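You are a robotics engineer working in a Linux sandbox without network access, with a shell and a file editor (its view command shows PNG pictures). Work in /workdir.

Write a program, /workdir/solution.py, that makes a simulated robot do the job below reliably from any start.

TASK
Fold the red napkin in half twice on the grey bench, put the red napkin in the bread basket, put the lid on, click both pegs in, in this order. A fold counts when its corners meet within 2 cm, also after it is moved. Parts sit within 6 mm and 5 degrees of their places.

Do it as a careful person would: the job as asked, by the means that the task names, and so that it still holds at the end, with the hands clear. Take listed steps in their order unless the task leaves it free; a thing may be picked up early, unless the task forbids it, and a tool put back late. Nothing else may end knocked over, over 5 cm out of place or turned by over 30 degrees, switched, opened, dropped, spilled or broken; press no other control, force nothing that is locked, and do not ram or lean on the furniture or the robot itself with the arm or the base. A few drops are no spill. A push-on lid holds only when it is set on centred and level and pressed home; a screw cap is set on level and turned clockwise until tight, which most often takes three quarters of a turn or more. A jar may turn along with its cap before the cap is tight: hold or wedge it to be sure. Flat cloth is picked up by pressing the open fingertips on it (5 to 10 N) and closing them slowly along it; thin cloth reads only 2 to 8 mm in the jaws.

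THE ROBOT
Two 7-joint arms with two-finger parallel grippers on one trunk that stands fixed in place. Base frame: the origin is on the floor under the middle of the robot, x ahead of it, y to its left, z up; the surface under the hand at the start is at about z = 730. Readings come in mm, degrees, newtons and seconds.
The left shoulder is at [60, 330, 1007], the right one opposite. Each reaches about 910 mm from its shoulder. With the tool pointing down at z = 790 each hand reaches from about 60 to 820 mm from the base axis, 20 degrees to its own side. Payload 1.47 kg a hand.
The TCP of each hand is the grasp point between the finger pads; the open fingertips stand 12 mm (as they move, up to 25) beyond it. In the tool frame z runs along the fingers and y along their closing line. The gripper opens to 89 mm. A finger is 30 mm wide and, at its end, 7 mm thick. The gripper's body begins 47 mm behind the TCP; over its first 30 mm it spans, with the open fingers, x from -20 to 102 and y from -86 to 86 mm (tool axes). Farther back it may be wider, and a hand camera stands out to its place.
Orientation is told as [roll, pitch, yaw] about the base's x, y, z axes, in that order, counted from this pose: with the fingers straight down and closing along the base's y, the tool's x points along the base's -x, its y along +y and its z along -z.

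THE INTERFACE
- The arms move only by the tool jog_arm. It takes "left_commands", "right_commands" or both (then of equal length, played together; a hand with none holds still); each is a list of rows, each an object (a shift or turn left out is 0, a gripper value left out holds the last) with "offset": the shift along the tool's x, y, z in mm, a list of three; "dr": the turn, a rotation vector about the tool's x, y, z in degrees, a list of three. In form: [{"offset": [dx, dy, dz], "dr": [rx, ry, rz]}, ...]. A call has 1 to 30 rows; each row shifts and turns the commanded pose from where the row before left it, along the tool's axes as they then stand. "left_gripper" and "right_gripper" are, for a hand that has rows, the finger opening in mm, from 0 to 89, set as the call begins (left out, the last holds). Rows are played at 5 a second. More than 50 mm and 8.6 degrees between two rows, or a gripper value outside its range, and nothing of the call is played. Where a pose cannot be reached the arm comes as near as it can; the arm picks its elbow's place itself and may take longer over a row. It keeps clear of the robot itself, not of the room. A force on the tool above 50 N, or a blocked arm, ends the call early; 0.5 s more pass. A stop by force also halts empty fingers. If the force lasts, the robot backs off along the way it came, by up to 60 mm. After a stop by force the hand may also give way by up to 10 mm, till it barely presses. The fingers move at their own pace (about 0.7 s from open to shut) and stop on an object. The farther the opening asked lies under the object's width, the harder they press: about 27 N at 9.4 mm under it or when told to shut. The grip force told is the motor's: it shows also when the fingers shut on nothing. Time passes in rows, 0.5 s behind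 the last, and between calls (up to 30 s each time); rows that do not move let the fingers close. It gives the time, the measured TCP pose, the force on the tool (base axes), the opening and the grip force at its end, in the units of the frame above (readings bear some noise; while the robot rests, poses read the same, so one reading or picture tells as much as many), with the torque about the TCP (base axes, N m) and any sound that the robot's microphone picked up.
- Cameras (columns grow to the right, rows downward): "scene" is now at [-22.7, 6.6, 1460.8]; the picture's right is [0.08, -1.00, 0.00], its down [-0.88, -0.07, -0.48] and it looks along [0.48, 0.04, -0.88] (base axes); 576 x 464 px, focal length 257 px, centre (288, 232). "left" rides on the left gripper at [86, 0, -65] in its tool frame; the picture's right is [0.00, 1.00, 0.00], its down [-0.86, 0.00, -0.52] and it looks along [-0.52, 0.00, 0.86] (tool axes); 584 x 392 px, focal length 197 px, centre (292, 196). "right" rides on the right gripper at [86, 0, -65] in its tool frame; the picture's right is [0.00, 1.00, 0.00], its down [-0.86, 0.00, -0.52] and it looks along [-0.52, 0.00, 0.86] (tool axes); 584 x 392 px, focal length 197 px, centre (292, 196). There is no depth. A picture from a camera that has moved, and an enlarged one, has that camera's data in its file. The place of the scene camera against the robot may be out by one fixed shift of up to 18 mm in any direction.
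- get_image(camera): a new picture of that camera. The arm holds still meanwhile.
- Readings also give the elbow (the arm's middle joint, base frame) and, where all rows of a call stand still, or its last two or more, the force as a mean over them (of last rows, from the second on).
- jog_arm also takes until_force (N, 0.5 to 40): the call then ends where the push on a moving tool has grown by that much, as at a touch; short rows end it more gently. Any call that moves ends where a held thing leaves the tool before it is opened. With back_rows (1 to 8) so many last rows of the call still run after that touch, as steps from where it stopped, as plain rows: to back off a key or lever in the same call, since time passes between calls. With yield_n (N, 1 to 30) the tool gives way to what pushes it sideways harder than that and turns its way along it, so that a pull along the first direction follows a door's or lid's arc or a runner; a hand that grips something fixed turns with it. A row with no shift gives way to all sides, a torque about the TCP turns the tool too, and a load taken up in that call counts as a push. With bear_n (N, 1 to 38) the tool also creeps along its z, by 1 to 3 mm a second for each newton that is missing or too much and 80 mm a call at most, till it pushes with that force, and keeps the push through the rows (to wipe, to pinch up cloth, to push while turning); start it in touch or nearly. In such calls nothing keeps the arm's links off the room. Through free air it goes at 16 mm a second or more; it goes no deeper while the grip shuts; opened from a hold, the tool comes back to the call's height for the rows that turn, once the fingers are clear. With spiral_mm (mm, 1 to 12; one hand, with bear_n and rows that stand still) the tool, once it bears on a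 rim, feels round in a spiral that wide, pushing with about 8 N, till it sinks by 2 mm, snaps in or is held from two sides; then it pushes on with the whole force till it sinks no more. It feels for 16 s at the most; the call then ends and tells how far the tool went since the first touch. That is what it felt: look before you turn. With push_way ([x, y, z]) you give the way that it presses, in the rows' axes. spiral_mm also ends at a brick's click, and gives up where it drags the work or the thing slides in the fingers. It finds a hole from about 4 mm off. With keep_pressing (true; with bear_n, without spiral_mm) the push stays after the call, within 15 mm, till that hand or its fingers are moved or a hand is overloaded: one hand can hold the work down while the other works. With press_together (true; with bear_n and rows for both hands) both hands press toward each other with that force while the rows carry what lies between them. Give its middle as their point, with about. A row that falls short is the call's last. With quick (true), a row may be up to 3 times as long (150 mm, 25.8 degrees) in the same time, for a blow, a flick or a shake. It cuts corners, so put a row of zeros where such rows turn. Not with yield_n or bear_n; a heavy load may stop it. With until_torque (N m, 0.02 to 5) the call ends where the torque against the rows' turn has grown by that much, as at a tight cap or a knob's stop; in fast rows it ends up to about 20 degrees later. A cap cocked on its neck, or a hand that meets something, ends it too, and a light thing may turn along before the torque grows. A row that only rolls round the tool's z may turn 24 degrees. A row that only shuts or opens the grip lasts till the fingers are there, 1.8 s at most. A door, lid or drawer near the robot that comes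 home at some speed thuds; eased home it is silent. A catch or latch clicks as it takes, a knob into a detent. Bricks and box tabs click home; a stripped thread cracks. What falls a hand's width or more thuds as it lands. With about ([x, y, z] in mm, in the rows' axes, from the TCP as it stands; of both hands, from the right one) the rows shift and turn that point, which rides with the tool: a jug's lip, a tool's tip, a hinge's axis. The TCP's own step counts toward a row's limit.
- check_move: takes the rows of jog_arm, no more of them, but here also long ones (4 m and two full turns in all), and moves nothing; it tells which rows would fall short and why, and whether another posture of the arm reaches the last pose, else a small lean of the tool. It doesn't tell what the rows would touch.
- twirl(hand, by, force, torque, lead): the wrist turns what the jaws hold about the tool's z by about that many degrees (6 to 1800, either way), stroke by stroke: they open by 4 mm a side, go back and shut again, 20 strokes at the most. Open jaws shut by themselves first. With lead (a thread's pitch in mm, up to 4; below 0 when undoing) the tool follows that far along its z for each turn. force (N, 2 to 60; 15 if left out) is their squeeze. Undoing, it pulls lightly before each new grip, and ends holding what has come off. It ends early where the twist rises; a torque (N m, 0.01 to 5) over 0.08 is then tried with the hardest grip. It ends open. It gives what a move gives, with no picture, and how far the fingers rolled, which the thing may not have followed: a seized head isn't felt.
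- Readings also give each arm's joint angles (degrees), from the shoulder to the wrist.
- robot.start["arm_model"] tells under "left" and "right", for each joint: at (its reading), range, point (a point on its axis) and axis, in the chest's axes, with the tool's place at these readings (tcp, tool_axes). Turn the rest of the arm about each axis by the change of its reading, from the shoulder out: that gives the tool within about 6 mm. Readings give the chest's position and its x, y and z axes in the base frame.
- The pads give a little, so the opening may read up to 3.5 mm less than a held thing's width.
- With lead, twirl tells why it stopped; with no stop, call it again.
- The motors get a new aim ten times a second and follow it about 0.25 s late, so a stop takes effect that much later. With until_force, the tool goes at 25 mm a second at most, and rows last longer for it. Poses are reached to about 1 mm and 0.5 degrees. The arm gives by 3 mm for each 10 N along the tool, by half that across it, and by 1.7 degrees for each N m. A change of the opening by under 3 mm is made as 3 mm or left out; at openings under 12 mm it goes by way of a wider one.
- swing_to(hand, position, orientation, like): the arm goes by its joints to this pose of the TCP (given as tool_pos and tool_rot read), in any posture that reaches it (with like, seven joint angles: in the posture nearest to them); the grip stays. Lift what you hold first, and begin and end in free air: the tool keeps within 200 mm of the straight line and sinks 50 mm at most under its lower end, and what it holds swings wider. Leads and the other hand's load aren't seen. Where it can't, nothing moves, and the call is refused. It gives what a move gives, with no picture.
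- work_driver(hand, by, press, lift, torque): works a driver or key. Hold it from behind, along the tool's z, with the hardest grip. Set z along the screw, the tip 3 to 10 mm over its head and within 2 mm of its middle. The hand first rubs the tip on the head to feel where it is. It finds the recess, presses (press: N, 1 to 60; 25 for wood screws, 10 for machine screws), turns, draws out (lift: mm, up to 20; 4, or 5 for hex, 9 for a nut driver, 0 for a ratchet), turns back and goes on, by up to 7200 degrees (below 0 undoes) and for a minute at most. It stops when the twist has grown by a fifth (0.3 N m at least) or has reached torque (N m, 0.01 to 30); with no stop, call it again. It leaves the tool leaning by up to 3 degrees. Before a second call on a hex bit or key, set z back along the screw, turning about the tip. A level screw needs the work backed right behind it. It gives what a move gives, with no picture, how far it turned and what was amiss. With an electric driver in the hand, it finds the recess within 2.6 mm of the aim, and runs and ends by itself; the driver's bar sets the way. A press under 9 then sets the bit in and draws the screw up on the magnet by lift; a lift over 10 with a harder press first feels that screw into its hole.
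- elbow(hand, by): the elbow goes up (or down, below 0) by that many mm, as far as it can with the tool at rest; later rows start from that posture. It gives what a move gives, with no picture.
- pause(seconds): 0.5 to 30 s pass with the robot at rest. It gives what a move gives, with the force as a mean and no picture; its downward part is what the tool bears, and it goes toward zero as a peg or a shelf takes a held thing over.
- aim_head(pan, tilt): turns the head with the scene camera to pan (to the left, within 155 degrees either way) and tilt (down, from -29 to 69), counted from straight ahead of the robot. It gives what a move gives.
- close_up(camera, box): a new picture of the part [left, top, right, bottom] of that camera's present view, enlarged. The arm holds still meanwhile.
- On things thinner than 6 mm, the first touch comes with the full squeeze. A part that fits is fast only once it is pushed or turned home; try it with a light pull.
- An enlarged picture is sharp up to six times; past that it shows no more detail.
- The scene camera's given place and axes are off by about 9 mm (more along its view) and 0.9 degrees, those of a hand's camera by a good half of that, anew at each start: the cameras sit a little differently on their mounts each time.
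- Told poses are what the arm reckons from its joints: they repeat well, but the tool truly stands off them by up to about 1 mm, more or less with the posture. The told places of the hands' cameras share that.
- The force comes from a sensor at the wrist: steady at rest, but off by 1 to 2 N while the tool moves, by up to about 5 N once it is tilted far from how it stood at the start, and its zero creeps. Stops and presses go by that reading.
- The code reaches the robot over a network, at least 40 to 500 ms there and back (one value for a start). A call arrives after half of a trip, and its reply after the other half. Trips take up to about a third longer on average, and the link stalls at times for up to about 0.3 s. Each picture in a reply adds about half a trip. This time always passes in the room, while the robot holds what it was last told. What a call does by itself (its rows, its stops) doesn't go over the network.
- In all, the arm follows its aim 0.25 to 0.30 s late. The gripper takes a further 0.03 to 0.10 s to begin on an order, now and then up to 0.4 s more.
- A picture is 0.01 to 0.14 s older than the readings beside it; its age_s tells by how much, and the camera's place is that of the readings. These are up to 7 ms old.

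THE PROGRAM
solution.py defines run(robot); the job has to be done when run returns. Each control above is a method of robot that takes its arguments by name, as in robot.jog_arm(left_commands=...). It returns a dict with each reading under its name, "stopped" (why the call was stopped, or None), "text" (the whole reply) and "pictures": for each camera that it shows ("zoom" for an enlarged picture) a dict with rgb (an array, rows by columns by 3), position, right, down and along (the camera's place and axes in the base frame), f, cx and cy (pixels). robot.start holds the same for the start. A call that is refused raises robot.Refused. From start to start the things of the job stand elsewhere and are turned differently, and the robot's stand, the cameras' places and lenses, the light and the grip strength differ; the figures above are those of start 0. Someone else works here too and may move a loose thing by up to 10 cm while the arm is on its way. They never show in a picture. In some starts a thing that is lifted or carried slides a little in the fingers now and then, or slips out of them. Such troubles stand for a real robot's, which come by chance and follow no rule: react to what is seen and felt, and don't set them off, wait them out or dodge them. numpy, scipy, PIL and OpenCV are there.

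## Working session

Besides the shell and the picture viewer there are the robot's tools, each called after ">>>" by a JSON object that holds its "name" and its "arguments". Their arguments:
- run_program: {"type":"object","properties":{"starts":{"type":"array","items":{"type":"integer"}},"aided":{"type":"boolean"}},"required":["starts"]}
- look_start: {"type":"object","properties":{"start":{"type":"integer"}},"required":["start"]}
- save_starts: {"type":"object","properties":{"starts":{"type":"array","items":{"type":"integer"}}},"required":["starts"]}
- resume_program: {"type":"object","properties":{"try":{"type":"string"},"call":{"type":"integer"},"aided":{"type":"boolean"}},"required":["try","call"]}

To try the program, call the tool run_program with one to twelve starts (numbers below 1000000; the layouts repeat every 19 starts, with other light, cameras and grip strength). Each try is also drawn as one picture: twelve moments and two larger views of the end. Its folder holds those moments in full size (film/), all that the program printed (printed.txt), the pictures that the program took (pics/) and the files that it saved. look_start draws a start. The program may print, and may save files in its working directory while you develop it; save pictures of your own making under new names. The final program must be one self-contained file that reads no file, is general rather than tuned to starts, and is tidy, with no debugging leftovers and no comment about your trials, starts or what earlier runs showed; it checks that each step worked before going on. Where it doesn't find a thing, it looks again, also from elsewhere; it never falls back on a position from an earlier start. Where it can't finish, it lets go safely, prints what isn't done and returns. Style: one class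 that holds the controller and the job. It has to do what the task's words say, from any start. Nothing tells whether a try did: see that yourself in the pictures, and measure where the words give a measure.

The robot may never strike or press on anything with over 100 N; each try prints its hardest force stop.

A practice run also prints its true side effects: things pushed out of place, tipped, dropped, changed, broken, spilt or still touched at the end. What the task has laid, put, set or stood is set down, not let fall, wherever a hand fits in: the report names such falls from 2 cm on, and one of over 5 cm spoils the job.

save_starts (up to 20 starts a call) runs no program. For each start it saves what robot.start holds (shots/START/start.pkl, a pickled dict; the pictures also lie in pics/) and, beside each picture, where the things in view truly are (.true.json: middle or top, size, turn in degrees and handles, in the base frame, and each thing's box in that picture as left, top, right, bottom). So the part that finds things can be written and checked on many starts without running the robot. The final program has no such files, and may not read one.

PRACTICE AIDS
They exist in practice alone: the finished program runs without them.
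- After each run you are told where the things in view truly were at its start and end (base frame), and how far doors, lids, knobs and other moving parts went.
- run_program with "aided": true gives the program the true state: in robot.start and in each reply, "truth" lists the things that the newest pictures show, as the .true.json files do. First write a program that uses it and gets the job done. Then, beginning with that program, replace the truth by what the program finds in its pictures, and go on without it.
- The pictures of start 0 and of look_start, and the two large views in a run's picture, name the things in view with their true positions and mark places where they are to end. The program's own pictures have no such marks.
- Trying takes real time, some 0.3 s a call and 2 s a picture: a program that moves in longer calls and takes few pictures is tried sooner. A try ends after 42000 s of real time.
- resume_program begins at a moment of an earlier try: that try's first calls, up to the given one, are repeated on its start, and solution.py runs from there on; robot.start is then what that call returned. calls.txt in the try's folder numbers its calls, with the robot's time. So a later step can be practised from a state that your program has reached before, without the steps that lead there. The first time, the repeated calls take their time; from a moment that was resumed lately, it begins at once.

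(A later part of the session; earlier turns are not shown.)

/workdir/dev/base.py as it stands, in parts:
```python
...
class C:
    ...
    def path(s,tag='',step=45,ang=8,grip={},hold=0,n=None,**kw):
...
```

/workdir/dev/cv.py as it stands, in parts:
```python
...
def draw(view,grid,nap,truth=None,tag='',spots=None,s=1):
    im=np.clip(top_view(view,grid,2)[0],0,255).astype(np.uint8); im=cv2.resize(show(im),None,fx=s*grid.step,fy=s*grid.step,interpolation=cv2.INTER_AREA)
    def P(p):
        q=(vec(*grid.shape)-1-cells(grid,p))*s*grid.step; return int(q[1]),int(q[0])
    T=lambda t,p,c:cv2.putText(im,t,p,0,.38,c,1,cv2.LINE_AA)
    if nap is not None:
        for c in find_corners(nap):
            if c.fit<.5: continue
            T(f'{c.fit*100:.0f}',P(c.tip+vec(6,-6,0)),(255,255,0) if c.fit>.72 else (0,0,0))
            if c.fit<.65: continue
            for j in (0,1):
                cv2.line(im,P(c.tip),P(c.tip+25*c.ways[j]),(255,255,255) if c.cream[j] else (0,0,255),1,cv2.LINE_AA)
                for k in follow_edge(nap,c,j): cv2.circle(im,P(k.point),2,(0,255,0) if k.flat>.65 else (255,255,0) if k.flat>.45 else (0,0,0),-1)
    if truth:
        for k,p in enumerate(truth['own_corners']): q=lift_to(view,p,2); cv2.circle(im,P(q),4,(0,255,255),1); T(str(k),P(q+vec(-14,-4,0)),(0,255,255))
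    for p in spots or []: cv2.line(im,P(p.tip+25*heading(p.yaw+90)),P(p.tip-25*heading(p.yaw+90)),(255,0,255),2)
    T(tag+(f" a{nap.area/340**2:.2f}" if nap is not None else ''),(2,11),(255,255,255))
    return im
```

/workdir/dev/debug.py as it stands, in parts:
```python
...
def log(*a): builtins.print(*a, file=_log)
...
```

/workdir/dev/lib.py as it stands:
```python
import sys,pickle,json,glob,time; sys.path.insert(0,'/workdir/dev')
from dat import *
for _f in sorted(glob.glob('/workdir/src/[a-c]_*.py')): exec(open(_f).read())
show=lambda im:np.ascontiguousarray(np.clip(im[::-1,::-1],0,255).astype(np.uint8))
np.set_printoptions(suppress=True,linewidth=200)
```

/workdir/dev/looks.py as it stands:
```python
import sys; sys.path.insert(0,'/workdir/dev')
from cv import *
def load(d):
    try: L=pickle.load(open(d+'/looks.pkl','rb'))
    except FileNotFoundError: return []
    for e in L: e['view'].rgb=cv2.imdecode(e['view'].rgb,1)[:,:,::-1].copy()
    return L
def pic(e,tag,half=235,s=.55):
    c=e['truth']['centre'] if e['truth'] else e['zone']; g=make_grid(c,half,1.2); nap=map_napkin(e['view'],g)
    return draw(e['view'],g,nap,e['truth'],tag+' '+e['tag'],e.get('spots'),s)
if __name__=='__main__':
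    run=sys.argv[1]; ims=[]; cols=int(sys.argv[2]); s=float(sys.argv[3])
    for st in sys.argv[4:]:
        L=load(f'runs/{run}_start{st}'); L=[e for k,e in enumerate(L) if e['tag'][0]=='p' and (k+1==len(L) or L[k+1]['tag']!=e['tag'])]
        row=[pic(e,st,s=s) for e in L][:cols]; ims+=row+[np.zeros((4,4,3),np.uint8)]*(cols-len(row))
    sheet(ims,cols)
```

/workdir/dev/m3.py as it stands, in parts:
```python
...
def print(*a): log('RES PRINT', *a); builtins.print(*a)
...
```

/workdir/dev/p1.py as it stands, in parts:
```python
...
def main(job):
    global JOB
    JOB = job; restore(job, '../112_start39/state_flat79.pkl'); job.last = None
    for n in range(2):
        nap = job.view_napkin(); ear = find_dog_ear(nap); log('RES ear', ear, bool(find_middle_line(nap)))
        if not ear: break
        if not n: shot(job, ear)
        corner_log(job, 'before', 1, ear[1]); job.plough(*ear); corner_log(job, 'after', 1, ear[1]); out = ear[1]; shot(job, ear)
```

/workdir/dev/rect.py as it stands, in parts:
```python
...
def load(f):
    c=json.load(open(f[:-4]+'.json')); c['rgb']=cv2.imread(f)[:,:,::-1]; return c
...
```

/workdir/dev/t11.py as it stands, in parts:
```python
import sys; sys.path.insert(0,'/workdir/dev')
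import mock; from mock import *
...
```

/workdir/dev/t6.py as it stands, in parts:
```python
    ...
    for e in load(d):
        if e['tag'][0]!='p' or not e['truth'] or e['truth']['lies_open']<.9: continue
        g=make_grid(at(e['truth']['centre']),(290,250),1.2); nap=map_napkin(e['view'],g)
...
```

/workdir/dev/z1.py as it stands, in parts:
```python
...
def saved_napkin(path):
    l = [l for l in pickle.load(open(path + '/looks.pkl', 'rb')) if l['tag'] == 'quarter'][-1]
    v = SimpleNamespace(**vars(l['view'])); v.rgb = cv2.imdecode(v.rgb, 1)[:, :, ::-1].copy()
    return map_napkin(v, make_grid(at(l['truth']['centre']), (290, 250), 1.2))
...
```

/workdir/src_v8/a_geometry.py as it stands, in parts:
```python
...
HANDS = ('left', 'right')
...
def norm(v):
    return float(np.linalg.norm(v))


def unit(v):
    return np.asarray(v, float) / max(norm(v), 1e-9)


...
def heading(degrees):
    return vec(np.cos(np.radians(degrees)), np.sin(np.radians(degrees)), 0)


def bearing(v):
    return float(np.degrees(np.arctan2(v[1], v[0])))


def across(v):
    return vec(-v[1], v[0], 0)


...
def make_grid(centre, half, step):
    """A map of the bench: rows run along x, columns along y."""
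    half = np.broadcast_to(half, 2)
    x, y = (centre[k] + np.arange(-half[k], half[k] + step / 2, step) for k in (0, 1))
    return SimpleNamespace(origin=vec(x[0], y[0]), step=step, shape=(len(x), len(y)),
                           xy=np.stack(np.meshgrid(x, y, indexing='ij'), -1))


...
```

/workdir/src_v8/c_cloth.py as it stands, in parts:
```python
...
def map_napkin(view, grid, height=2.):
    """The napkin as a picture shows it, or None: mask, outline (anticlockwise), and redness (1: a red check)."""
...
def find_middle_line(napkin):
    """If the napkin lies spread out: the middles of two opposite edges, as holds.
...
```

View /workdir/view/m.png

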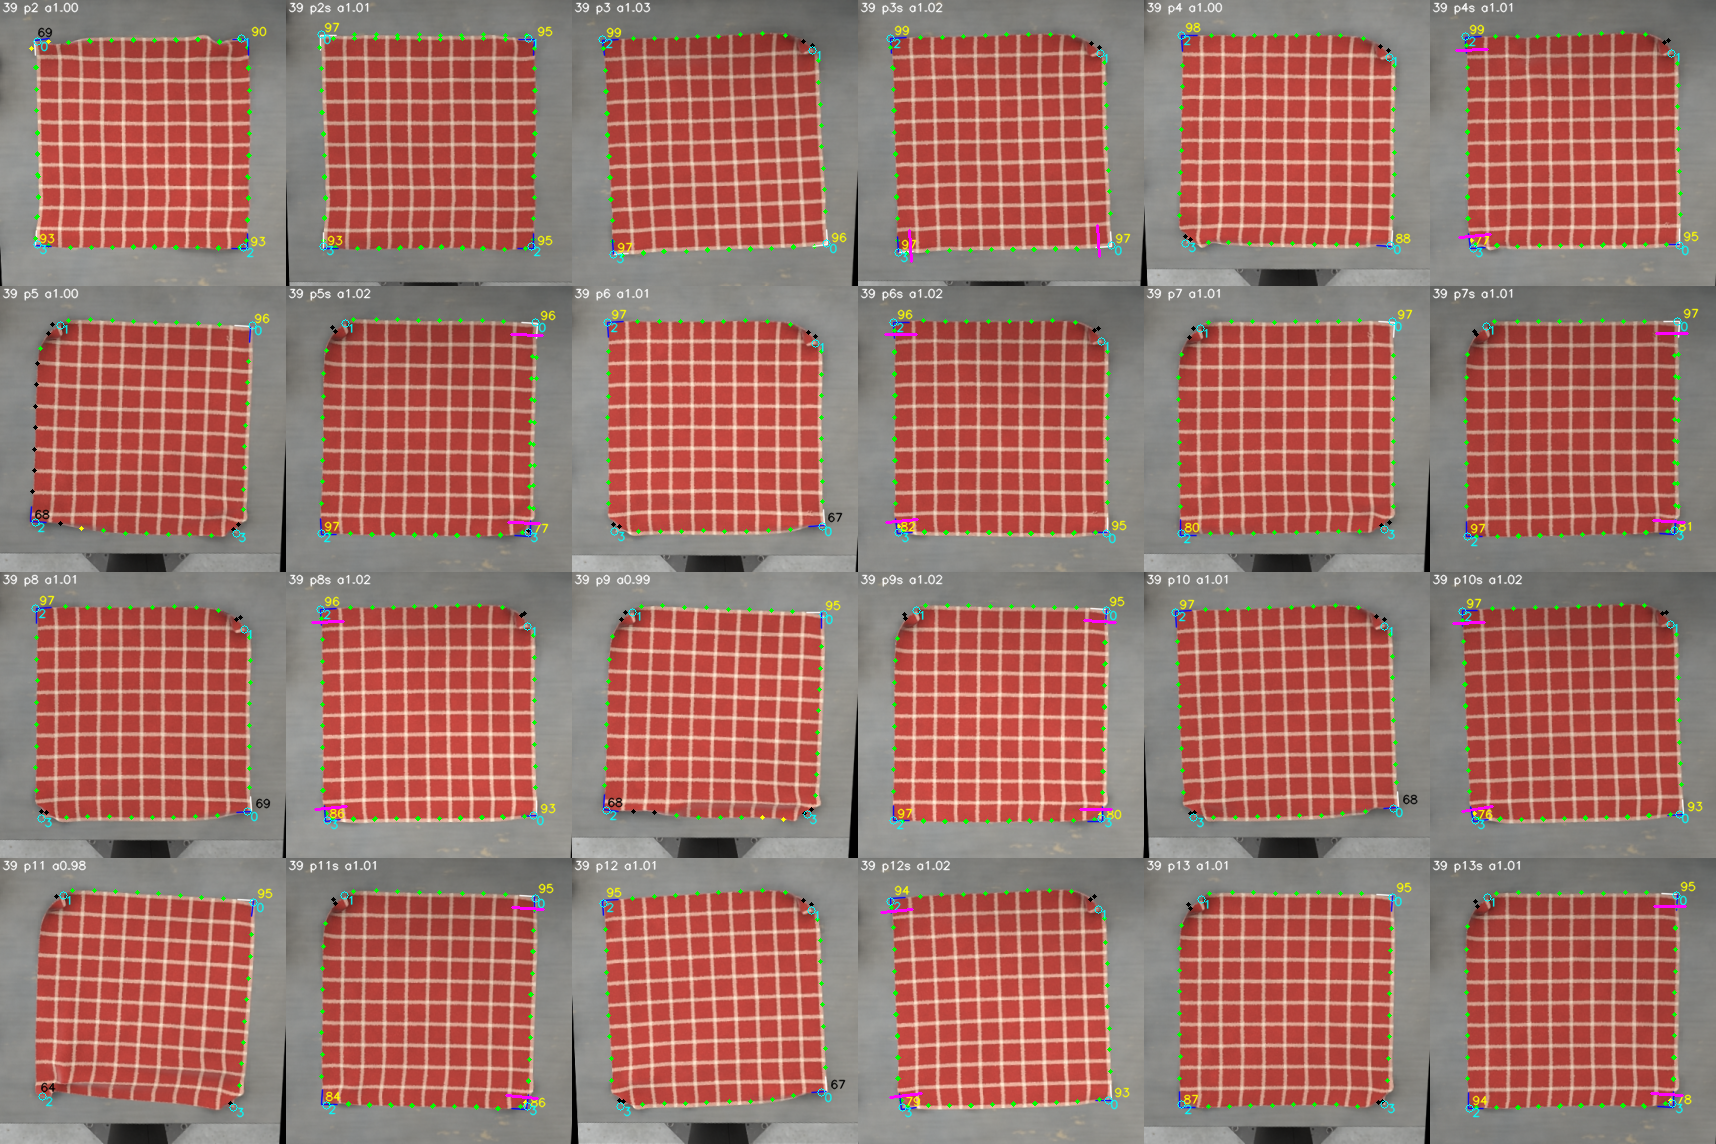

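```bash
cd /workdir; ./res.sh 116 | cut -c1-800; diff src_v7/c_cloth.py src/c_cloth.py; grep -n "LIMP" src_v7/*.py
```

```text
54: p0s 0.3|p1 0.66|p1s 0.74|p2 0.98|p2s 1.0|curl c3 true 2.0 seen 2 dir 45|curl c1 true 4.0 seen 5 dir -135|half true 3 seen 11|ridge 2.9 4.0|quarter true 10 seen 10|scoop 45.2|scoop 12.4|!not all layers of the napkin were caught|quarter true 11 seen 10|scoop 46.4|scoop 11.5|!not all layers of the napkin were caught|quarter true 12 seen 12|scoop 46.4|scoop 7.9|stowed true 33 seen 99|p0s 0.3|TOP|p1 0.46|p2 0.91|p2s 0.93|p3 0.97|p3s 0.98|curl c1 true 1.0 seen 8 dir -45|curl c3 true 2.0 seen 2 dir 135|half true 4 seen 13|ridge 2.9 2.0|!the ridge in the napkin was missed|half true 24 seen 99|TOP|
55: p0s 0.31|p1 0.8|p1s 0.99|curl c1 true 3.0 seen 5 dir -43|curl c3 true 1.0 seen 10 dir 137|half true 10 seen 8|ridge 3.5 2.9|quarter true 38 seen 33|TOP|p1 0.46|TOP|p2 0.45|TOP|p3 0.48|TOP|p4 0.67|p4s 0.67|p5 0.88|p5s 0.92|p6 0.97|curl c1 true 1.0 seen 6 dir 44|curl c3 true 5.0 seen 14 dir -136|FLIP|p7 0.97|curl c3 true 1.0 seen 11 dir -45|FLIP|p8 0.99|curl c1 true 6.0 seen 10 dir -43|curl c3 true 9.0 seen 8 dir 137|half true 14 seen 6|ridge 3.5 3.5|quarter true 16 seen 9|scoop 46.1|scoop 4.5|stowed true 32 seen 20|part True min 70|!the lid does not sink onto the basket|part True min 78|!something slipped out of a hand|part True min 84|part True min 91|PRINT The job is done.|
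56: p0s 0.27|p1 0.56|p2 0.77|p2s 0.92|PLOUGH|p2g 0.92|p3 0.97|curl c1 true 2.0 seen 3 dir 45|curl c3 true 1.0 seen 12 dir -135|FLIP|p4 0.89|p4s 0.91|p5 0.99|curl c3 true 1.0 seen 5 dir -43|curl c1 true 13.0 seen 13 dir 137|FLIP|p6 0.91|p6s 0.91|p7 0.99|curl c3 true 4.0 seen 19 dir -50|FLIP|!a hand does not get to its place|p8s 0.99|curl c3 true 4.0 seen 18 dir -50|FLIP|p9 0.97|curl c1 true 19.0 seen 15 dir -43|curl c3 true 1.0 seen 21 dir 137|FLIP|p10 0.9|p10s 0.91|p11 0.97|p11s 1.0|PLOUGH|p11g 1.0|curl c1 true 1.0 seen 7 dir -45|curl c3 true 5.0 seen 5 dir 135|half true 7 seen 11|ridge 3.2 3.2|!it found no way there; nothing moved|quarter true 14 seen 9|scoop 46.4|scoop 12.4|!not all layers of the napkin were caught|quarter true 13 seen 10|scoop 46.4|scoop 12.4|!not all layers of the napk
58: p0s 0.26|p1 0.68|p1s 0.81|p2 0.95|p2s 0.98|curl c3 true 2.0 seen 4 dir 46|curl c1 true 3.0 seen 4 dir -134|half true 3 seen 10|ridge 2.9 12.3|!the ridge in the napkin was missed|half true 4 seen 99|TOP|p1 0.45|TOP|p2 0.32|TOP|p3 0.46|p4 0.81|p4s 0.97|PLOUGH|p4g 0.98|FLIP|p5 0.99|curl c1 true 5.0 seen 3 dir 41|curl c3 true 20.0 seen 23 dir -139|FLIP|p6 0.96|p6s 0.98|PLOUGH|p6g 0.98|FLIP|p7 0.9|p7s 0.91|
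59: p0s 0.32|p1 0.7|p1s 0.94|p2 0.96|curl c1 true 1.0 seen 13 dir -44|FLIP|p3 0.89|p3s 0.9|p4 0.98|curl c3 true 16.0 seen 15 dir 45|FLIP|p5 1.0|p5s 1.0|PLOUGH|p5g 1.0|FLIP|p6 1.0|p6s 1.0|PLOUGH|p6g 1.0|curl c1 true 14.0 seen 13 dir -45|FLIP|p7 0.99|p7s 1.0|PLOUGH|p7g 1.0|FLIP|p8 0.9|p8s 0.92|p9 0.9|p9s 0.89|p10 0.89|p10s 0.89|p11 0.89|p11s 0.9|p12 0.89|p12s 0.92|p13 0.9|
60: p0s 0.2|!the peg was missed|p0s 0.2|p1 0.38|p2 0.46|p3 0.81|p3s 0.86|p4 0.97|curl c1 true 16.0 seen 18 dir 46|FLIP|p5 0.99|curl c3 true 2.0 seen 3 dir 45|curl c1 true 1.0 seen 15 dir -135|FLIP|p6 0.95|p6s 0.98|PLOUGH|p6g 0.94|FLIP|p7 0.99|curl c1 true 1.0 seen 10 dir 47|curl c3 true 8.0 seen 7 dir -133|half true 8 seen 10|ridge 3.6 3.6|quarter true 16 seen 11|scoop 44.1|scoop 3.6|stowed true 31 seen 12|part True min 48|!the lid does not sink onto the basket|part True min 53|!something slipped out of a hand|part True min 62|part True min 66|PRINT The job is done.|
61: p0s 0.3|p1 0.37|p2 0.59|p2s 0.67|p3 0.92|p3s 0.98|curl c3 true 1.0 seen 1 dir 45|curl c1 true 1.0 seen 6 dir -135|half true 34 seen 13|ridge 3.9 3.5|quarter true 35 seen 8|scoop 42.9|scoop 13.3|!not all layers of the napkin were caught|quarter true 30 seen 10|scoop 44.9|scoop 12.5|!not all layers of the napkin were caught|quarter true 31 seen 15|scoop 46.4|scoop 12.1|!not all layers of the napkin were caught|quarter true 31 seen 18|TOP|p1 0.24|TOP|p2 0.31|
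62: p0s 0.32|p1 0.8|p1s 0.85|p2 0.97|p2s 1.0|curl c3 true 2.0 seen 2 dir 45|curl c1 true 1.0 seen 11 dir -135|FLIP|!the napkin was not caught|p3s 0.86|p4 0.78|p4s 0.85|p5 0.97|curl c3 true 1.0 seen 6 dir -41|curl c1 true 2.0 seen 15 dir 139|FLIP|p6 0.97|curl c3 true 16.0 seen 20 dir -43|FLIP|p7 0.97|p7s 0.97|PLOUGH|p7g 0.98|FLIP|p8 0.99|p8s 1.0|PLOUGH|p8g 1.0|curl c1 true 11.0 seen 8 dir 44|curl c3 true 17.0 seen 15 dir -136|half true 9 seen 15|ridge 4.3 4.0|quarter true 25 seen 19|TOP|p1 0.49|TOP|p2 0.49|TOP|
63: p0s 0.27|p1 0.37|p2 0.76|p2s 0.89|p3 0.97|p3s 0.98|curl c3 true 1.0 seen 2 dir -45|curl c1 true 25.0 seen 28 dir 135|FLIP|p4 0.9|p4s 0.9|p5 0.89|p5s 0.91|p6 1.0|curl c1 true 1.0 seen 15 dir 45|FLIP|p7 1.0|curl c3 true 3.0 seen 2 dir -46|curl c1 true 19.0 seen 19 dir 134|FLIP|p8 0.91|p8s 0.91|p9 0.97|p9s 0.98|PLOUGH|p9g 0.98|curl c3 true 1.0 seen 11 dir -45|curl c1 true 13.0 seen 14 dir 135|half true 21 seen 17|ridge 2.8 3.7|quarter true 13 seen 10|scoop 43.7|scoop 12.7|!not all layers of the napkin were caught|quarter true 14 seen 12|scoop 45.9|scoop 4.7|stowed true 19 seen 17|part True min 69|!the knob was missed|part True min 74|part True min 78|part True min 83|PRINT The job is done.|
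64: p0s 0.31|p1 0.6|p1s 0.79|p2 1.0|curl c1 true 13.0 seen 12 dir 44|FLIP|p3 0.99|curl c3 true 16.0 seen 12 dir -42|FLIP|p4 0.99|p4s 0.98|PLOUGH|p4g 0.98|FLIP|p5 0.89|p5s 0.91|p6 0.97|p6s 1.0|curl c1 true 9.0 seen 8 dir 45|curl c3 true 13.0 seen 17 dir -135|FLIP|p7 0.98|curl c1 true 10.0 seen 9 dir 44|curl c3 true 1.0 seen 8 dir -136|half true 17 seen 19|TOP|p1 0.43|TOP|p2 0.46|TOP|p3 0.49|TOP|p4 0.44|TOP|p5 0.59|p5s 0.61|p6 0.92|
65: p0s 0.3|p1 0.96|curl c3 true 2.0 seen 1 dir 44|curl c1 true 1.0 seen 4 dir -136|half true 8 seen 7|ridge 3.2 2.1|quarter true 121 seen 99|TOP|p1 0.21|TOP|p2 0.33|p3 0.46|p4 0.88|p4s 0.88|p5 0.95|p5s 0.95|p6 0.96|p6s 0.98|curl c3 true 1.0 seen 6 dir 44|curl c1 true 1.0 seen 2 dir -136|half true 6 seen 18|TOP|p1 0.49|TOP|p2 0.5|TOP|
66: p0s 0.28|p1 0.8|p1s 0.97|curl c1 true 1.0 seen 5 dir -47|curl c3 true 1.0 seen 4 dir 133|half true 9 seen 17|TOP|p1 0.96|p1s 0.99|curl c1 true 6.0 seen 8 dir -44|curl c3 true 1.0 seen 8 dir 136|half true 10 seen 20|TOP|p1 0.45|TOP|p2 0.47|TOP|p3 0.46|TOP|p4 0.48|TOP|p5 0.48|TOP|p6 0.51|TOP|p7 0.73|p7s 0.88|p8 0.96|p8s 0.98|PLOUGH|p8g 0.98|curl c1 true 15.0 seen 16 dir 45|FLIP|
105,110c105,107
< def make_hold(place, way, inward=None, margin=0.):
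<     """A place to lift by and the way from it along the held edge to the other hand.
< 
<     On a true edge it has the way inward, and at a corner the margin that the fingers keep from it.
<     """
<     return SimpleNamespace(place=at(place), way=unit(at(way) - at((0, 0))), inward=inward, margin=margin)
---
> def make_hold(place, way, inward=None, corner=False):
>     """A place to lift by, the way from it along the held edge to the other hand, and, on a true edge, the way inward."""
>     return SimpleNamespace(place=at(place), way=unit(at(way) - at((0, 0))), inward=inward, corner=corner)
119c116
<         return make_hold(corner.tip, corner.ways[j], corner.ways[1 - j], LIMP_MARGIN if sum(corner.cream) == 1 else 20.)
---
>         return make_hold(corner.tip, corner.ways[j], corner.ways[1 - j], True)
145c142
<     return [(merit, holds) for merit, holds in pairs if norm(holds[0].place - holds[1].place) > 105 + sum(hold.margin for hold in holds)]
---
>     return [(merit, holds) for merit, holds in pairs if norm(holds[0].place - holds[1].place) > 105 + 20 * sum(hold.corner for hold in holds)]
191,196c188,191
< def corner_lack(napkin, out):
<     """How far a limp corner that points along out falls short of where its checks would have it."""
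<     tip = farthest(napkin, out)
<     origin = match_check(napkin, tip, heading(bearing(out) + 135), 1, [np.arange(-22, 11, 1.)] * 2, range(-8, 9, 2),
<                          check_pattern((18, 76), (18, 76), False))[1]
<     return (origin - tip) @ out + STRIPE * np.sqrt(.5)
---
> def box_corner(napkin, out):
>     """The corner of the rectangle around the napkin that points along out."""
>     centre, way, sizes = bounding_box(napkin, bearing(out) - 45)
>     return centre + (sizes[0] / 2 - 3) * way + (sizes[1] / 2 - 3) * across(way)
199,205c194,197
< def find_dog_ear(napkin):
<     """If a corner of the spread napkin is folded back: the place where it belongs and the way out to it."""
<     centre, ahead, sizes = bounding_box(napkin, 0)
<     corners = [centre + (u * sizes[0] * ahead + v * sizes[1] * across(ahead)) / 2 for u in (-1, 1) for v in (-1, 1)]
<     good = [corner.tip for corner in find_corners(napkin) if corner.fit > .74]
<     ears = [corner for corner in corners if all(norm(corner - tip) > 25 for tip in good)]
<     return (ears[0], unit(ears[0] - centre)) if ears and napkin.area > .95 * NAPKIN ** 2 else None
---
> def edge_middle(napkin, centre, out):
>     """Where the way out from centre crosses the napkin's outline."""
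>     u, v = ((napkin.outline - centre[:2]) @ way[:2] for way in (out, across(out)))
>     return centre + np.median(u[(abs(v) < 30) & (u > 0)]) * out
218c210
<     pattern, misses = check_pattern((6, 74), (6, 74), False), [2 * norm(np.maximum(sizes - wanted - 4, 0))]
---
>     pattern, misses = check_pattern((6, 74), (6, 74), False), [2 * norm(np.maximum(sizes - wanted - (5, 11 - 3 * folds), 0))]
src_v7/a_geometry.py:33:FIRST_FOLD, RIDGE, DRAW, SCOOP, ARCH, STACK, LIMP_MARGIN = 60., 47., 50., 66., 46., 2.3, 48.
src_v7/c_cloth.py:119:        return make_hold(corner.tip, corner.ways[j], corner.ways[1 - j], LIMP_MARGIN if sum(corner.cream) == 1 else 20.)
```

```bash
cd /workdir; ls runs/*/looks.pkl | sed 's/runs\///; s/_.*//' | uniq -c | tr '\n' ' '; cat > dev/t30.py <<'E'
import sys,glob,pickle,numpy as np
sys.path.insert(0,'/workdir/dev')
from cv import *
def face(Q):
    return np.sign(np.cross(Q[2]-Q[0],Q[3]-Q[1])[2])
def ear(Q,k):
    # displacement of limp corner k from the square given by the stiff diagonal 0-2
    a,b=Q[0],Q[2]; m=(a+b)/2; d=unit(b-a); n=across(d); n=n*np.sign((Q[k]-m)@n)
    return 240.4-(Q[k]-m)@n, Q[k][2]-730
rows=[]
for r in sys.argv[1:]:
  for d in sorted(glob.glob(f'runs/{r}_*')):
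    try: L=pickle.load(open(d+'/looks.pkl','rb'))
    except Exception: continue
    L=[e for e in L if e['tag'][0]=='p' or e.get('spots')]
    for k,e in enumerate(L):
        if not e.get('spots') or not e['truth']: continue
        nxt=[]
        for f in L[k+1:]:
            if f['tag'][0]=='p': nxt.append(f)
            if f.get('spots') or len(nxt)==2: break
        if not nxt or not nxt[-1]['truth']: continue
        f=nxt[-1] if nxt[-1]['tag'].rstrip('sgi')==nxt[0]['tag'] else nxt[0]
        if f['truth']['lies_open']<.95 or e['truth']['lies_open']<.6: continue
        Q,R=np.array(e['truth']['own_corners']),np.array(f['truth']['own_corners'])
        for c in (1,3):
            dist=min(norm((s.tip-Q[c])[:2]) for s in e['spots'])
            flat=e['truth']['lies_open']>.93
            rows.append((dist<60, face(Q)!=face(R), d[5:], e['tag'], c, int(dist), (np.round(ear(Q,c)).astype(int).tolist() if flat else None), np.round(ear(R,c)).astype(int).tolist(), f['tag']))
for p in (True,False):
  for fl in (False,True):
    S=[r for r in rows if r[0]==p and r[1]==fl]
    print('pinched',p,'flip',fl,len(S))
    print('  ',' | '.join(f"{r[2].replace('_start','_')} {r[5] if p else ''} {r[6] if r[6] else ''}>{r[7]}" for r in S if not r[2].startswith('112_start39')).replace(', ',','))
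E
python3 dev/t30.py 112 117 099 098 097 096 095
```

```text
     11 040      12 041       1 042       7 043       1 044       1 045       8 049       1 050       1 051       1 052       1 053       1 054       1 055       1 056       1 057      12 058       1 062       1 063       1 064       1 065       1 066       1 068       1 069       1 070      12 089       1 090       1 091       1 092       1 093       1 094       1 095       1 096       1 097       1 098      12 099       1 104       1 105      12 112       1 113       1 114       1 115      12 116      12 117 pinched True flip False 71
   112_40 14 >[4,1] | 112_40 25 >[6,1] | 112_40 21 [6,1]>[0,1] | 112_40 28 [0,1]>[-1,1] | 112_40 22 [-1,1]>[13,1] | 112_40 19 [13,1]>[10,1] | 112_41 7 [22,15]>[20,14] | 112_41 22 >[10,14] | 112_41 12 [10,14]>[16,10] | 112_43 21 >[0,1] | 112_45 22 >[1,1] | 112_47 41 >[6,7] | 112_47 19 >[12,15] | 112_48 21 >[12,1] | 112_49 12 >[13,22] | 112_50 25 >[-2,1] | 112_51 20 >[2,15] | 117_39 19 >[1,5] | 117_40 21 >[4,1] | 117_41 20 [-3,6]>[-2,1] | 117_42 24 >[1,5] | 117_42 17 [1,5]>[-3,3] | 117_42 20 [-3,3]>[0,1] | 117_42 22 [0,1]>[7,2] | 117_43 22 >[1,1] | 117_44 24 >[-2,1] | 117_47 21 >[2,1] | 117_48 21 >[4,1] | 117_49 9 >[19,5] | 117_49 15 [19,5]>[0,1] | 117_49 21 [0,1]>[1,1] | 117_50 21 [2,1]>[7,1] | 117_50 33 [27,25]>[14,21] | 117_51 20 >[6,16] | 099_19 21 >[5,1] | 099_21 22 >[7,5] | 099_21 18 >[2,1] | 099_21 21 [2,1]>[-2,1] | 099_22 10 [11,12]>[11,15] | 099_22 14 [11,15]>[10,12] | 099_22 39 >[3,1] | 099_25 31 >[3,1] | 099_27 23 >[-2,-2] | 099_27 30 >[16,10] | 099_27 20 >[10,6] | 099_31 22 >[2,1] | 099_31 21 [2,1]>[-1,1] | 099_32 20 >[-3,1] | 099_32 34 [48,18]>[35,27] | 099_33 18 >[3,1] | 099_34 20 >[8,1] | 099_35 28 >[9,1] | 099_35 23 [0,1]>[-1,1] | 099_35 25 [6,1]>[2,1] | 099_35 20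 >[17,17] | 099_36 24 [-3,5]>[-3,3] | 099_36 27 [-3,3]>[7,1] | 099_36 19 [7,1]>[0,1] | 099_37 19 >[3,1]
pinched True flip True 7
   112_41 17 [16,10]>[15,11] | 112_45 22 [11,13]>[10,6] | 112_47 7 [12,15]>[6,8] | 112_49 15 [13,22]>[10,1] | 112_51 16 [2,15]>[6,1] | 099_36 15 [17,22]>[9,1]
pinched False flip False 71
   112_40  >[-2,1] | 112_40  >[36,1] | 112_40  [36,1]>[36,1] | 112_40  [36,1]>[37,1] | 112_40  [37,1]>[36,1] | 112_40  [36,1]>[31,1] | 112_41  [9,10]>[7,12] | 112_41  >[10,1] | 112_41  [10,1]>[6,1] | 112_43  >[0,1] | 112_45  >[11,13] | 112_47  >[3,1] | 112_47  >[-2,3] | 112_48  >[57,1] | 112_49  >[7,10] | 112_50  >[8,1] | 112_51  >[0,1] | 117_39  >[5,1] | 117_40  >[0,2] | 117_41  [66,1]>[14,10] | 117_42  >[25,1] | 117_42  [25,1]>[29,1] | 117_42  [29,1]>[24,1] | 117_42  [24,1]>[24,1] | 117_43  >[1,1] | 117_44  >[12,14] | 117_47  >[2,1] | 117_48  >[0,1] | 117_49  >[37,24] | 117_49  [37,24]>[25,24] | 117_49  [25,24]>[19,24] | 117_50  [34,24]>[27,25] | 117_50  [7,1]>[2,4] | 117_51  >[-1,1] | 099_19  >[-5,1] | 099_21  >[1,2] | 099_21  >[24,1] | 099_21  [24,1]>[22,1] | 099_22  [23,9]>[21,4] | 099_22  [21,4]>[10,21] | 099_22  >[4,1] | 099_25  >[1,1] | 099_27  >[10,11] | 099_27  >[5,1] | 099_27  >[4,0] | 099_31  >[46,1] | 099_31  [46,1]>[6,1] | 099_32  >[16,26] | 099_32  [57,1]>[6,2] | 099_33  >[-6,3] | 099_34  >[10,10] | 099_35  >[0,1] | 099_35  [9,1]>[6,1] | 099_35  [-1,1]>[1,1] | 099_35  >[9,1] | 099_36  [9,1]>[7,1] | 099_36  [7,1]>[4,1] | 099_36  [4,1]>[5,1] | 099_37  >[0,1]
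pinched False flip True 7
   112_41  [6,1]>[10,15] | 112_45  [1,1]>[0,13] | 112_47  [-2,3]>[0,2] | 112_49  [7,10]>[0,1] | 112_51  [0,1]>[-4,10] | 099_36  [-3,1]>[-3,5]
```

```bash
cd /workdir; cat > dev/t31.py <<'E'
import sys,glob,pickle,numpy as np
sys.path.insert(0,'/workdir/dev')
from cv import *
def ear(Q,k):
    a,b=Q[0],Q[2]; m=(a+b)/2; d=unit(b-a); n=across(d); n=n*np.sign((Q[k]-m)@n)
    return 240.4-(Q[k]-m)@n, Q[k][2]-730
for r in sys.argv[1:]:
  for d in sorted(glob.glob(f'runs/{r}_*')):
    try: L=pickle.load(open(d+'/looks.pkl','rb'))
    except Exception: continue
    flat=None; line=''
    for e in L:
        if not e['truth']: continue
        Q=np.array(e['truth']['own_corners'])
        if e['tag'][0]=='p': 
            flat=Q
            if line: print(line); line=''
        if e['tag']=='half' and flat is not None:
            w=heading(60); n=across(w); D=spatial.distance.squareform(spatial.distance.pdist(Q)); s=''
            for c in (1,3):
                o=np.argsort(D[c])[1]; out=n*np.sign((Q[c]-Q.mean(0))@n); v=Q[c]-Q[o]
                s+=' c%d%s flat%s d(%d,%d,%d)'%(c,'T' if (Q[c]-Q.mean(0))@n<0 else 'B',np.round(ear(flat,c)).astype(int).tolist(),v@w,v@out,v[2])
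            line=d[5:].replace('_start','_')+s; flat=None
        if e['tag'] in('quarter','stowed') and line and e['tag'][0].upper()+'=' not in line:
            line+=' %s=%d'%(e['tag'][0].upper(),spatial.distance.pdist(Q).max())
    if line: print(line)
E
python3 dev/t31.py 099 112 116 117
```

```text
099_19 c1B flat[5, 1] d(-13,-2,0) c3T flat[-5, 1] d(3,1,1)
099_19 c1B flat[2, 1] d(0,0,0) c3T flat[-3, 1] d(0,-2,0) Q=50
099_21 c1T flat[1, 2] d(0,-8,3) c3B flat[7, 5] d(-1,-6,-6) Q=49
099_22 c1T flat[3, 1] d(-8,-4,1) c3B flat[4, 1] d(-2,0,-2) Q=41
099_25 c1T flat[0, 9] d(4,-2,6) c3B flat[-5, 1] d(-4,0,0) Q=23
099_25 c1B flat[3, 1] d(-2,-7,0) c3T flat[1, 1] d(7,-9,-1)
099_27 c1B flat[4, 0] d(-1,-19,0) c3T flat[10, 6] d(19,-22,1)
099_31 c1T flat[-1, 1] d(1,2,-1) c3B flat[6, 1] d(0,-8,0) Q=16
099_32 c1T flat[-3, 1] d(15,-1,2) c3B flat[16, 26] d(-42,-37,0)
099_33 c1B flat[3, 1] d(-2,0,-1) c3T flat[-6, 3] d(1,-1,1) Q=13 S=11
099_34 c1T flat[7, 3] d(11,-8,3) c3B flat[-3, 1] d(-2,-5,-2) Q=150
099_34 c1T flat[10, 10] d(-2,-10,9) c3B flat[8, 1] d(-7,0,-2) Q=23
099_35 c1T flat[2, 1] d(-3,-3,1) c3B flat[1, 1] d(-3,-2,0) Q=8
099_36 c1T flat[4, 7] d(3,-9,7) c3B flat[3, 1] d(-1,-5,0) Q=18
099_37 c1T flat[3, 1] d(1,-1,0) c3B flat[0, 1] d(-3,-3,0) Q=9
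112_40 c1T flat[4, 1] d(-3,-3,1) c3B flat[-2, 1] d(-2,-2,0)
112_41 c1T flat[20, 14] d(-11,-17,14) c3B flat[7, 12] d(-3,-3,0) Q=27
112_41 c1B flat[10, 15] d(-6,-4,0) c3T flat[15, 11] d(-11,-13,13)
112_43 c1B flat[0, 1] d(-3,2,0) c3T flat[0, 1] d(2,0,0) Q=10
112_44 c1B flat[3, 1] d(0,0,0) c3T flat[3, 1] d(-6,0,1) Q=14 S=11
112_45 c1B flat[10, 6] d(-1,-4,-2) c3T flat[0, 13] d(-2,-3,13) Q=16 S=16
112_47 c1T flat[6, 7] d(1,-4,4) c3B flat[3, 1] d(-7,-1,0) Q=60
112_47 c1T flat[6, 8] d(-5,-2,7) c3B flat[0, 2] d(-3,2,-13) Q=12
112_48 c1T flat[6, 1] d(0,-3,0) c3B flat[1, 1] d(-4,-4,-1)
112_49 c1T flat[10, 1] d(-1,-1,1) c3B flat[0, 1] d(-7,-2,-4) Q=9 S=9
112_50 c1B flat[-2, 1] d(-2,0,-1) c3T flat[8, 1] d(-3,-2,1) Q=12 S=13
112_51 c1B flat[6, 1] d(-8,0,-2) c3T flat[-4, 10] d(0,0,5) Q=17
112_51 c1B flat[9, 1] d(-3,0,-1) c3T flat[7, 3] d(-3,-5,2) Q=13 S=50
116_54 c1B flat[2, 4] d(-2,2,0) c3T flat[-4, 2] d(1,-1,1) Q=10 S=33
116_54 c1T flat[-3, 1] d(2,-3,0) c3B flat[0, 2] d(-1,1,0)
116_55 c1T flat[4, 3] d(5,-7,4) c3B flat[1, 1] d(-7,-4,0) Q=38
116_55 c1T flat[6, 6] d(10,-10,3) c3B flat[-2, 9] d(-2,-2,-1) Q=16 S=32
116_56 c1T flat[-2, 1] d(3,-6,0) c3B flat[2, 5] d(0,-5,0) Q=14
116_58 c1B flat[-4, 3] d(-3,1,0) c3T flat[2, 2] d(0,-2,3)
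116_60 c1T flat[3, 1] d(2,-8,0) c3B flat[-1, 8] d(0,0,-7) Q=16 S=31
116_61 c1B flat[0, 1] d(-29,-8,-14) c3T flat[-2, 1] d(33,2,1) Q=35
116_62 c1T flat[3, 11] d(1,-4,5) c3B flat[8, 17] d(-1,0,-9) Q=25
116_63 c1B flat[5, 13] d(-2,-3,-21) c3T flat[2, 1] d(1,-4,1) Q=13 S=19
116_64 c1T flat[-1, 10] d(0,-2,2) c3B flat[4, 1] d(-12,-12,-3)
116_65 c1B flat[0, 1] d(-7,-2,-1) c3T flat[5, 2] d(5,2,2) Q=121
116_65 c1B flat[-2, 1] d(0,-2,0) c3T flat[4, 1] d(5,-3,2)
116_66 c1T flat[7, 1] d(0,-9,2) c3B flat[0, 1] d(-1,-9,0)
116_66 c1T flat[4, 6] d(0,-8,6) c3B flat[4, 1] d(-1,-9,0)
117_39 c1T flat[1, 5] d(3,-6,3) c3B flat[5, 1] d(-3,-6,0)
117_40 c1T flat[0, 2] d(0,-6,2) c3B flat[4, 1] d(-1,-1,-1) Q=24
117_41 c1T flat[12, 10] d(3,-17,9) c3B flat[-2, 1] d(-1,-4,0) Q=21
117_43 c1B flat[1, 1] d(-1,0,-1) c3T flat[1, 1] d(1,-4,0) Q=10 S=10
117_44 c1T flat[-1, 8] d(0,0,8) c3B flat[-2, 1] d(-2,2,0)
117_45 c1B flat[-1, 1] d(-6,6,-2) c3T flat[-5, 3] d(0,3,3) Q=67
117_47 c1T flat[2, 1] d(11,-13,0) c3B flat[2, 1] d(1,-8,0)
117_47 c1T flat[-3, 1] d(9,-9,0) c3B flat[4, 1] d(-5,-11,0)
117_48 c1T flat[4, 1] d(0,-2,0) c3B flat[0, 1] d(-3,-2,0) Q=7 S=9
117_51 c1B flat[-4, 13] d(-5,0,0) c3T flat[-1, 1] d(2,-2,2) Q=51
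```

```bash
cd /workdir; cat dev/cv.py | head -30; cat > dev/t32.py <<'E'
import sys,glob,pickle,numpy as np
sys.path.insert(0,'/workdir/dev')
from looks import *
for r in sys.argv[1:]:
  for d in sorted(glob.glob(f'runs/{r}_*')):
    L=load(d); flat=None
    for e in L:
        if not e['truth']: continue
        Q=np.array(e['truth']['own_corners'])
        if e['tag'][0]=='p': flat=e
        if e['tag']=='half' and flat is not None:
            F=np.array(flat['truth']['own_corners']); g=make_grid(flat['truth']['centre'],(290,250),1.2); nap=map_napkin(flat['view'],g); m=find_middle_line(nap); flat=None
            if not m: continue
            ahead=across(m['left'].way); s=''
            # true middle line from the stiff diagonal and from the edges
            for h in HANDS:
                mids=[(F[k]+F[(k+1)%4])/2 for k in range(4)]; k=int(np.argmin([norm(x-m[h].place) for x in mids]))
                s+=' %s e%d %.1f'%(h[0],k,(m[h].place-mids[k])@ahead)
            w=heading(60); n=across(w); D=spatial.distance.squareform(spatial.distance.pdist(Q))
            sh=[];of=[]
            for c in (1,3):
                o=np.argsort(D[c])[1]; out=n*np.sign((Q[c]-Q.mean(0))@n); v=Q[c]-Q[o]; T=(Q[c]-Q.mean(0))@n<0
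                sh.append(v@out); of.append(v@w*(1 if T else -1))
                if T: top=c
            print(d[5:].replace('_start','_'),'top',top,'face',int(np.sign(np.cross(F[2]-F[0],F[3]-F[1])[2])),'ahead %4d'%bearing(ahead),s,'diag %.0f %.0f'%(norm(F[0]-F[2]),norm(F[1]-F[3])),'shear',np.round(sh),'off',np.round(of))
E
python3 dev/t32.py 099 112 116 117 | sort -k3,3 -k5,5
```

```text
from lib import *
def draw(view,grid,nap,truth=None,tag='',spots=None,s=1):
    im=np.clip(top_view(view,grid,2)[0],0,255).astype(np.uint8); im=cv2.resize(show(im),None,fx=s*grid.step,fy=s*grid.step,interpolation=cv2.INTER_AREA)
    def P(p):
        q=(vec(*grid.shape)-1-cells(grid,p))*s*grid.step; return int(q[1]),int(q[0])
    T=lambda t,p,c:cv2.putText(im,t,p,0,.38,c,1,cv2.LINE_AA)
    if nap is not None:
        for c in find_corners(nap):
            if c.fit<.5: continue
            T(f'{c.fit*100:.0f}',P(c.tip+vec(6,-6,0)),(255,255,0) if c.fit>.72 else (0,0,0))
            if c.fit<.65: continue
            for j in (0,1):
                cv2.line(im,P(c.tip),P(c.tip+25*c.ways[j]),(255,255,255) if c.cream[j] else (0,0,255),1,cv2.LINE_AA)
                for k in follow_edge(nap,c,j): cv2.circle(im,P(k.point),2,(0,255,0) if k.flat>.65 else (255,255,0) if k.flat>.45 else (0,0,0),-1)
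    if truth:
        for k,p in enumerate(truth['own_corners']): q=lift_to(view,p,2); cv2.circle(im,P(q),4,(0,255,255),1); T(str(k),P(q+vec(-14,-4,0)),(0,255,255))
    for p in spots or []: cv2.line(im,P(p.tip+25*heading(p.yaw+90)),P(p.tip-25*heading(p.yaw+90)),(255,0,255),2)
    T(tag+(f" a{nap.area/340**2:.2f}" if nap is not None else ''),(2,11),(255,255,255))
    return im
099_21 top 1 face -1 ahead    0  l e3 -1.5 r e1 0.9 diag 486 473 shear [-9. -7.] off [1. 2.]
099_25 top 1 face -1 ahead    0  l e3 2.1 r e1 1.9 diag 478 486 shear [-3. -0.] off [4. 4.]
099_32 top 1 face -1 ahead   90  l e3 -6.5 r e1 0.2 diag 482 468 shear [ -2. -37.] off [15. 42.]
099_34 top 1 face -1 ahead   -1  l e3 -3.3 r e1 -5.8 diag 476 477 shear [-9. -5.] off [11.  3.]
099_35 top 1 face -1 ahead   88  l e3 -1.5 r e1 2.2 diag 487 477 shear [-4. -2.] off [-3.  3.]
099_36 top 1 face -1 ahead    1  l e3 4.8 r e1 1.8 diag 481 474 shear [-9. -5.] off [4. 1.]
099_37 top 1 face -1 ahead    0  l e3 1.4 r e1 3.1 diag 482 479 shear [-1. -3.] off [2. 4.]
112_40 top 1 face -1 ahead    0  l e3 1.3 r e1 5.4 diag 487 479 shear [-4. -3.] off [-3.  3.]
112_41 top 1 face -1 ahead   88  l e3 -0.4 r e1 9.5 diag 484 454 shear [-18.  -3.] off [-11.   4.]
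112_47 top 1 face -1 ahead   87  l e3 0.9 r e1 2.2 diag 478 472 shear [-4. -2.] off [1. 7.]
112_48 top 1 face -1 ahead   -1  l e3 -0.6 r e1 1.7 diag 483 474 shear [-4. -5.] off [0. 4.]
116_54 top 1 face -1 ahead    0  l e3 0.4 r e1 -0.4 diag 481 484 shear [-4.  2.] off [2. 1.]
116_55 top 1 face -1 ahead    1  l e3 0.4 r e1 1.4 diag 479 476 shear [-10.  -3.] off [10.  3.]
116_55 top 1 face -1 ahead    2  l e3 2.5 r e1 1.7 diag 485 476 shear [-8. -5.] off [6. 8.]
116_56 top 1 face -1 ahead    0  l e3 -2.4 r e1 -5.3 diag 481 481 shear [-6. -6.] off [3. 0.]
116_64 top 1 face -1 ahead   89  l e3 -1.6 r e1 1.7 diag 487 478 shear [ -3. -13.] off [ 1. 12.]
116_66 top 1 face -1 ahead    1  l e3 -1.3 r e1 2.8 diag 487 473 shear [-9. -9.] off [1. 2.]
116_66 top 1 face -1 ahead   -2  l e3 -0.9 r e1 -0.4 diag 486 474 shear [-9. -9.] off [0. 2.]
117_39 top 1 face -1 ahead   -3  l e3 0.3 r e1 -1.7 diag 480 474 shear [-6. -6.] off [3. 3.]
117_40 top 1 face -1 ahead   89  l e3 -1.0 r e1 -0.2 diag 486 477 shear [-7. -2.] off [-0.  1.]
117_41 top 1 face -1 ahead    1  l e3 -0.6 r e1 6.3 diag 486 470 shear [-17.  -5.] off [4. 2.]
117_44 top 1 face -1 ahead   87  l e3 1.4 r e1 1.8 diag 485 483 shear [-1.  3.] off [-1.  3.]
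117_47 top 1 face -1 ahead    0  l e3 -1.4 r e1 1.1 diag 489 479 shear [ -9. -11.] off [10.  5.]
117_47 top 1 face -1 ahead    0  l e3 5.9 r e1 2.8 diag 482 477 shear [-14.  -8.] off [12. -1.]
117_48 top 1 face -1 ahead    0  l e3 -0.7 r e1 4.6 diag 485 477 shear [-3. -2.] off [1. 3.]
099_22 top 1 face 1 ahead   88  l e2 -3.0 r e0 4.7 diag 485 474 shear [-4. -0.] off [-8.  2.]
099_31 top 1 face 1 ahead   89  l e0 1.7 r e2 0.6 diag 481 477 shear [ 3. -9.] off [ 2. -1.]
112_47 top 1 face 1 ahead   90  l e2 -0.1 r e0 4.1 diag 481 475 shear [-2.  2.] off [-6.  4.]
112_49 top 1 face 1 ahead   87  l e2 -1.6 r e0 0.3 diag 486 471 shear [-1. -2.] off [-2.  8.]
116_60 top 1 face 1 ahead   91  l e2 -2.5 r e0 -0.5 diag 473 479 shear [-8.  1.] off [ 2. -1.]
116_62 top 1 face 1 ahead   89  l e2 -4.3 r e0 1.6 diag 484 470 shear [-4.  0.] off [1. 1.]
099_19 top 3 face -1 ahead    1  l e1 0.9 r e3 0.1 diag 479 482 shear [ 1. -3.] off [1. 1.]
099_19 top 3 face -1 ahead   89  l e1 0.1 r e3 2.0 diag 488 481 shear [-2.  2.] off [14.  3.]
099_25 top 3 face -1 ahead    0  l e1 2.8 r e3 2.3 diag 484 477 shear [ -7. -10.] off [3. 7.]
099_33 top 3 face -1 ahead   89  l e1 -0.4 r e3 0.8 diag 484 483 shear [-0. -2.] off [2. 1.]
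112_41 top 3 face -1 ahead    0  l e1 -3.3 r e3 6.5 diag 482 456 shear [ -4. -13.] off [  7. -11.]
112_43 top 3 face -1 ahead   89  l e1 -0.1 r e3 0.1 diag 484 482 shear [ 2. -0.] off [4. 2.]
112_44 top 3 face -1 ahead   90  l e1 0.1 r e3 3.7 diag 476 475 shear [-1. -1.] off [ 1. -6.]
116_54 top 3 face -1 ahead   89  l e1 -1.8 r e3 -1.3 diag 485 482 shear [ 2. -1.] off [2. 2.]
116_58 top 3 face -1 ahead   91  l e1 -1.0 r e3 -1.0 diag 484 482 shear [ 2. -2.] off [ 3. -0.]
117_43 top 3 face -1 ahead   89  l e1 -0.1 r e3 1.3 diag 484 479 shear [ 0. -4.] off [1. 1.]
117_45 top 3 face -1 ahead   92  l e1 0.2 r e3 -1.6 diag 476 486 shear [7. 3.] off [6. 1.]
117_51 top 3 face -1 ahead   89  l e1 -2.1 r e3 -1.5 diag 487 486 shear [-1. -3.] off [5. 3.]
099_27 top 3 face 1 ahead   87  l e0 2.1 r e2 4.8 diag 481 466 shear [-19. -23.] off [ 2. 19.]
112_45 top 3 face 1 ahead    0  l e0 -5.4 r e2 -1.9 diag 482 471 shear [-5. -3.] off [ 2. -2.]
112_51 top 3 face 1 ahead   89  l e0 -3.4 r e2 2.1 diag 488 479 shear [-1.  0.] off [9. 0.]
112_51 top 3 face 1 ahead   90  l e0 1.7 r e2 5.0 diag 475 465 shear [ 0. -5.] off [ 4. -3.]
116_61 top 3 face 1 ahead   89  l e0 -2.2 r e2 -3.5 diag 484 483 shear [-8.  2.] off [30. 34.]
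116_63 top 3 face 1 ahead    0  l e0 -4.3 r e2 1.1 diag 484 474 shear [-4. -4.] off [2. 1.]
116_65 top 3 face 1 ahead   89  l e0 -1.2 r e2 -7.7 diag 480 479 shear [-2. -3.] off [-0.  5.]
116_65 top 3 face 1 ahead   89  l e0 -4.6 r e2 -6.5 diag 477 476 shear [-2.  3.] off [8. 5.]
```

```bash
cd /workdir; python3 - <<'E'
import glob,re
for r in ('099','112','116','117'):
  for d in sorted(glob.glob(f'runs/{r}_*')):
    out=[];a=None;top=False;op=None
    for l in open(d+'/log.txt'):
        if not l.startswith('RES'): continue
        m=re.match(r'RES (\S+) call \d+ t \d+ sides.* open (\S+)',l)
        if m:
            if top and op: out.append(f'{a}{op}>{m[2]}'.replace(' ',''))
            top=False; op=None; a=m[2]
        elif l.startswith('RES TOP'): top=True
        elif l.startswith('RES op'): op=l[7:].strip()
    if out: print(d[5:],' '.join(out))
E
```

```text
099_start19 0.51[2.8,2.4]>0.97 0.27[2.0,2.0]>0.53 0.53[1.6,5.2]>0.69
099_start21 0.6[2.0,0.3]>0.67 0.67[2.0,0.0]>0.72 0.28[2.0,2.0]>0.62 0.62[2.0,2.4]>0.63 0.63[2.0,2.0]>0.72
099_start25 0.26[1.6,0.0]>0.27 0.27[1.9,1.6]>0.49 0.66[2.4,0.0]>0.63 0.63[1.9,1.9]>0.87
099_start27 0.68[0.0,1.2]>0.62 0.62[0.0,0.0]>0.64 0.64[0.0,2.4]>0.61 0.61[1.9,2.4]>0.87 0.68[1.9,1.9]>0.92
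099_start31 0.38[1.9,2.3]>0.46 0.27[0.4,1.5]>0.21 0.21[1.5,0.4]>0.21
099_start32 0.51[0.0,0.4]>0.5 0.5[1.5,2.0]>0.52 0.52[2.4,2.4]>0.86
099_start34 0.28[1.7,10.5]>0.74 0.5[0.0,0.0]>0.5 0.5[2.3,2.7]>0.71
099_start35 0.63[1.9,2.2]>0.93 0.23[3.0,2.2]>0.74
099_start36 0.27[1.6,0.0]>0.27 0.27[2.4,2.7]>0.57
099_start37 0.23[3.2,2.8]>0.26 0.26[2.0,2.0]>0.35
112_start40 0.21[1.5,1.9]>0.31 0.31[2.2,1.9]>0.49
112_start41 0.22[2.6,2.3]>0.46
112_start43 0.27[5.3,6.0]>0.24 0.24[3.7,6.9]>0.19 0.19[12.9,4.8]>0.19 0.19[2.8,4.4]>0.22 0.22[2.8,14.0]>0.2 0.2[3.2,3.2]>0.27 0.27[3.2,2.8]>0.33
112_start47 0.68[2.0,2.0]>0.83 0.29[2.3,2.0]>0.56 0.56[2.3,2.0]>0.65
112_start48 0.21[2.5,2.8]>0.23 0.23[6.7,2.8]>0.25 0.25[3.6,2.8]>0.29 0.29[2.0,2.5]>0.47 0.56[3.6,2.8]>0.45 0.45[2.8,2.0]>0.7
112_start51 0.27[2.7,10.5]>0.56 0.26[2.7,2.7]>0.33
116_start54 0.3[8.5,2.3]>0.46
116_start55 0.28[3.5,3.2]>0.46 0.46[2.9,3.2]>0.45 0.45[2.6,4.5]>0.48 0.48[1.9,2.6]>0.67
116_start58 0.45[2.1,2.9]>0.45 0.45[2.1,3.2]>0.32 0.32[2.5,3.6]>0.46
116_start61 0.25[3.9,6.6]>0.24 0.24[2.3,4.3]>0.31
116_start62 0.27[2.3,10.1]>0.49 0.49[2.3,12.1]>0.49
116_start64 0.52[3.1,3.6]>0.43 0.43[2.5,3.6]>0.46 0.46[2.0,3.6]>0.49 0.49[4.5,2.0]>0.44 0.44[3.6,2.0]>0.59
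116_start65 0.27[3.2,2.1]>0.21 0.21[2.5,12.0]>0.33 0.51[3.2,2.5]>0.49 0.49[3.2,2.5]>0.5
116_start66 0.51[2.4,2.4]>0.96 0.52[2.4,3.1]>0.45 0.45[5.5,2.4]>0.47 0.47[3.1,7.2]>0.46 0.46[2.9,2.9]>0.48 0.48[2.9,12.8]>0.48 0.48[2.9,1.9]>0.51 0.51[2.4,4.0]>0.73
117_start39 0.43[2.0,4.7]>0.48
117_start45 0.29[3.2,2.2]>0.48
117_start47 0.45[2.3,2.0]>0.89
```

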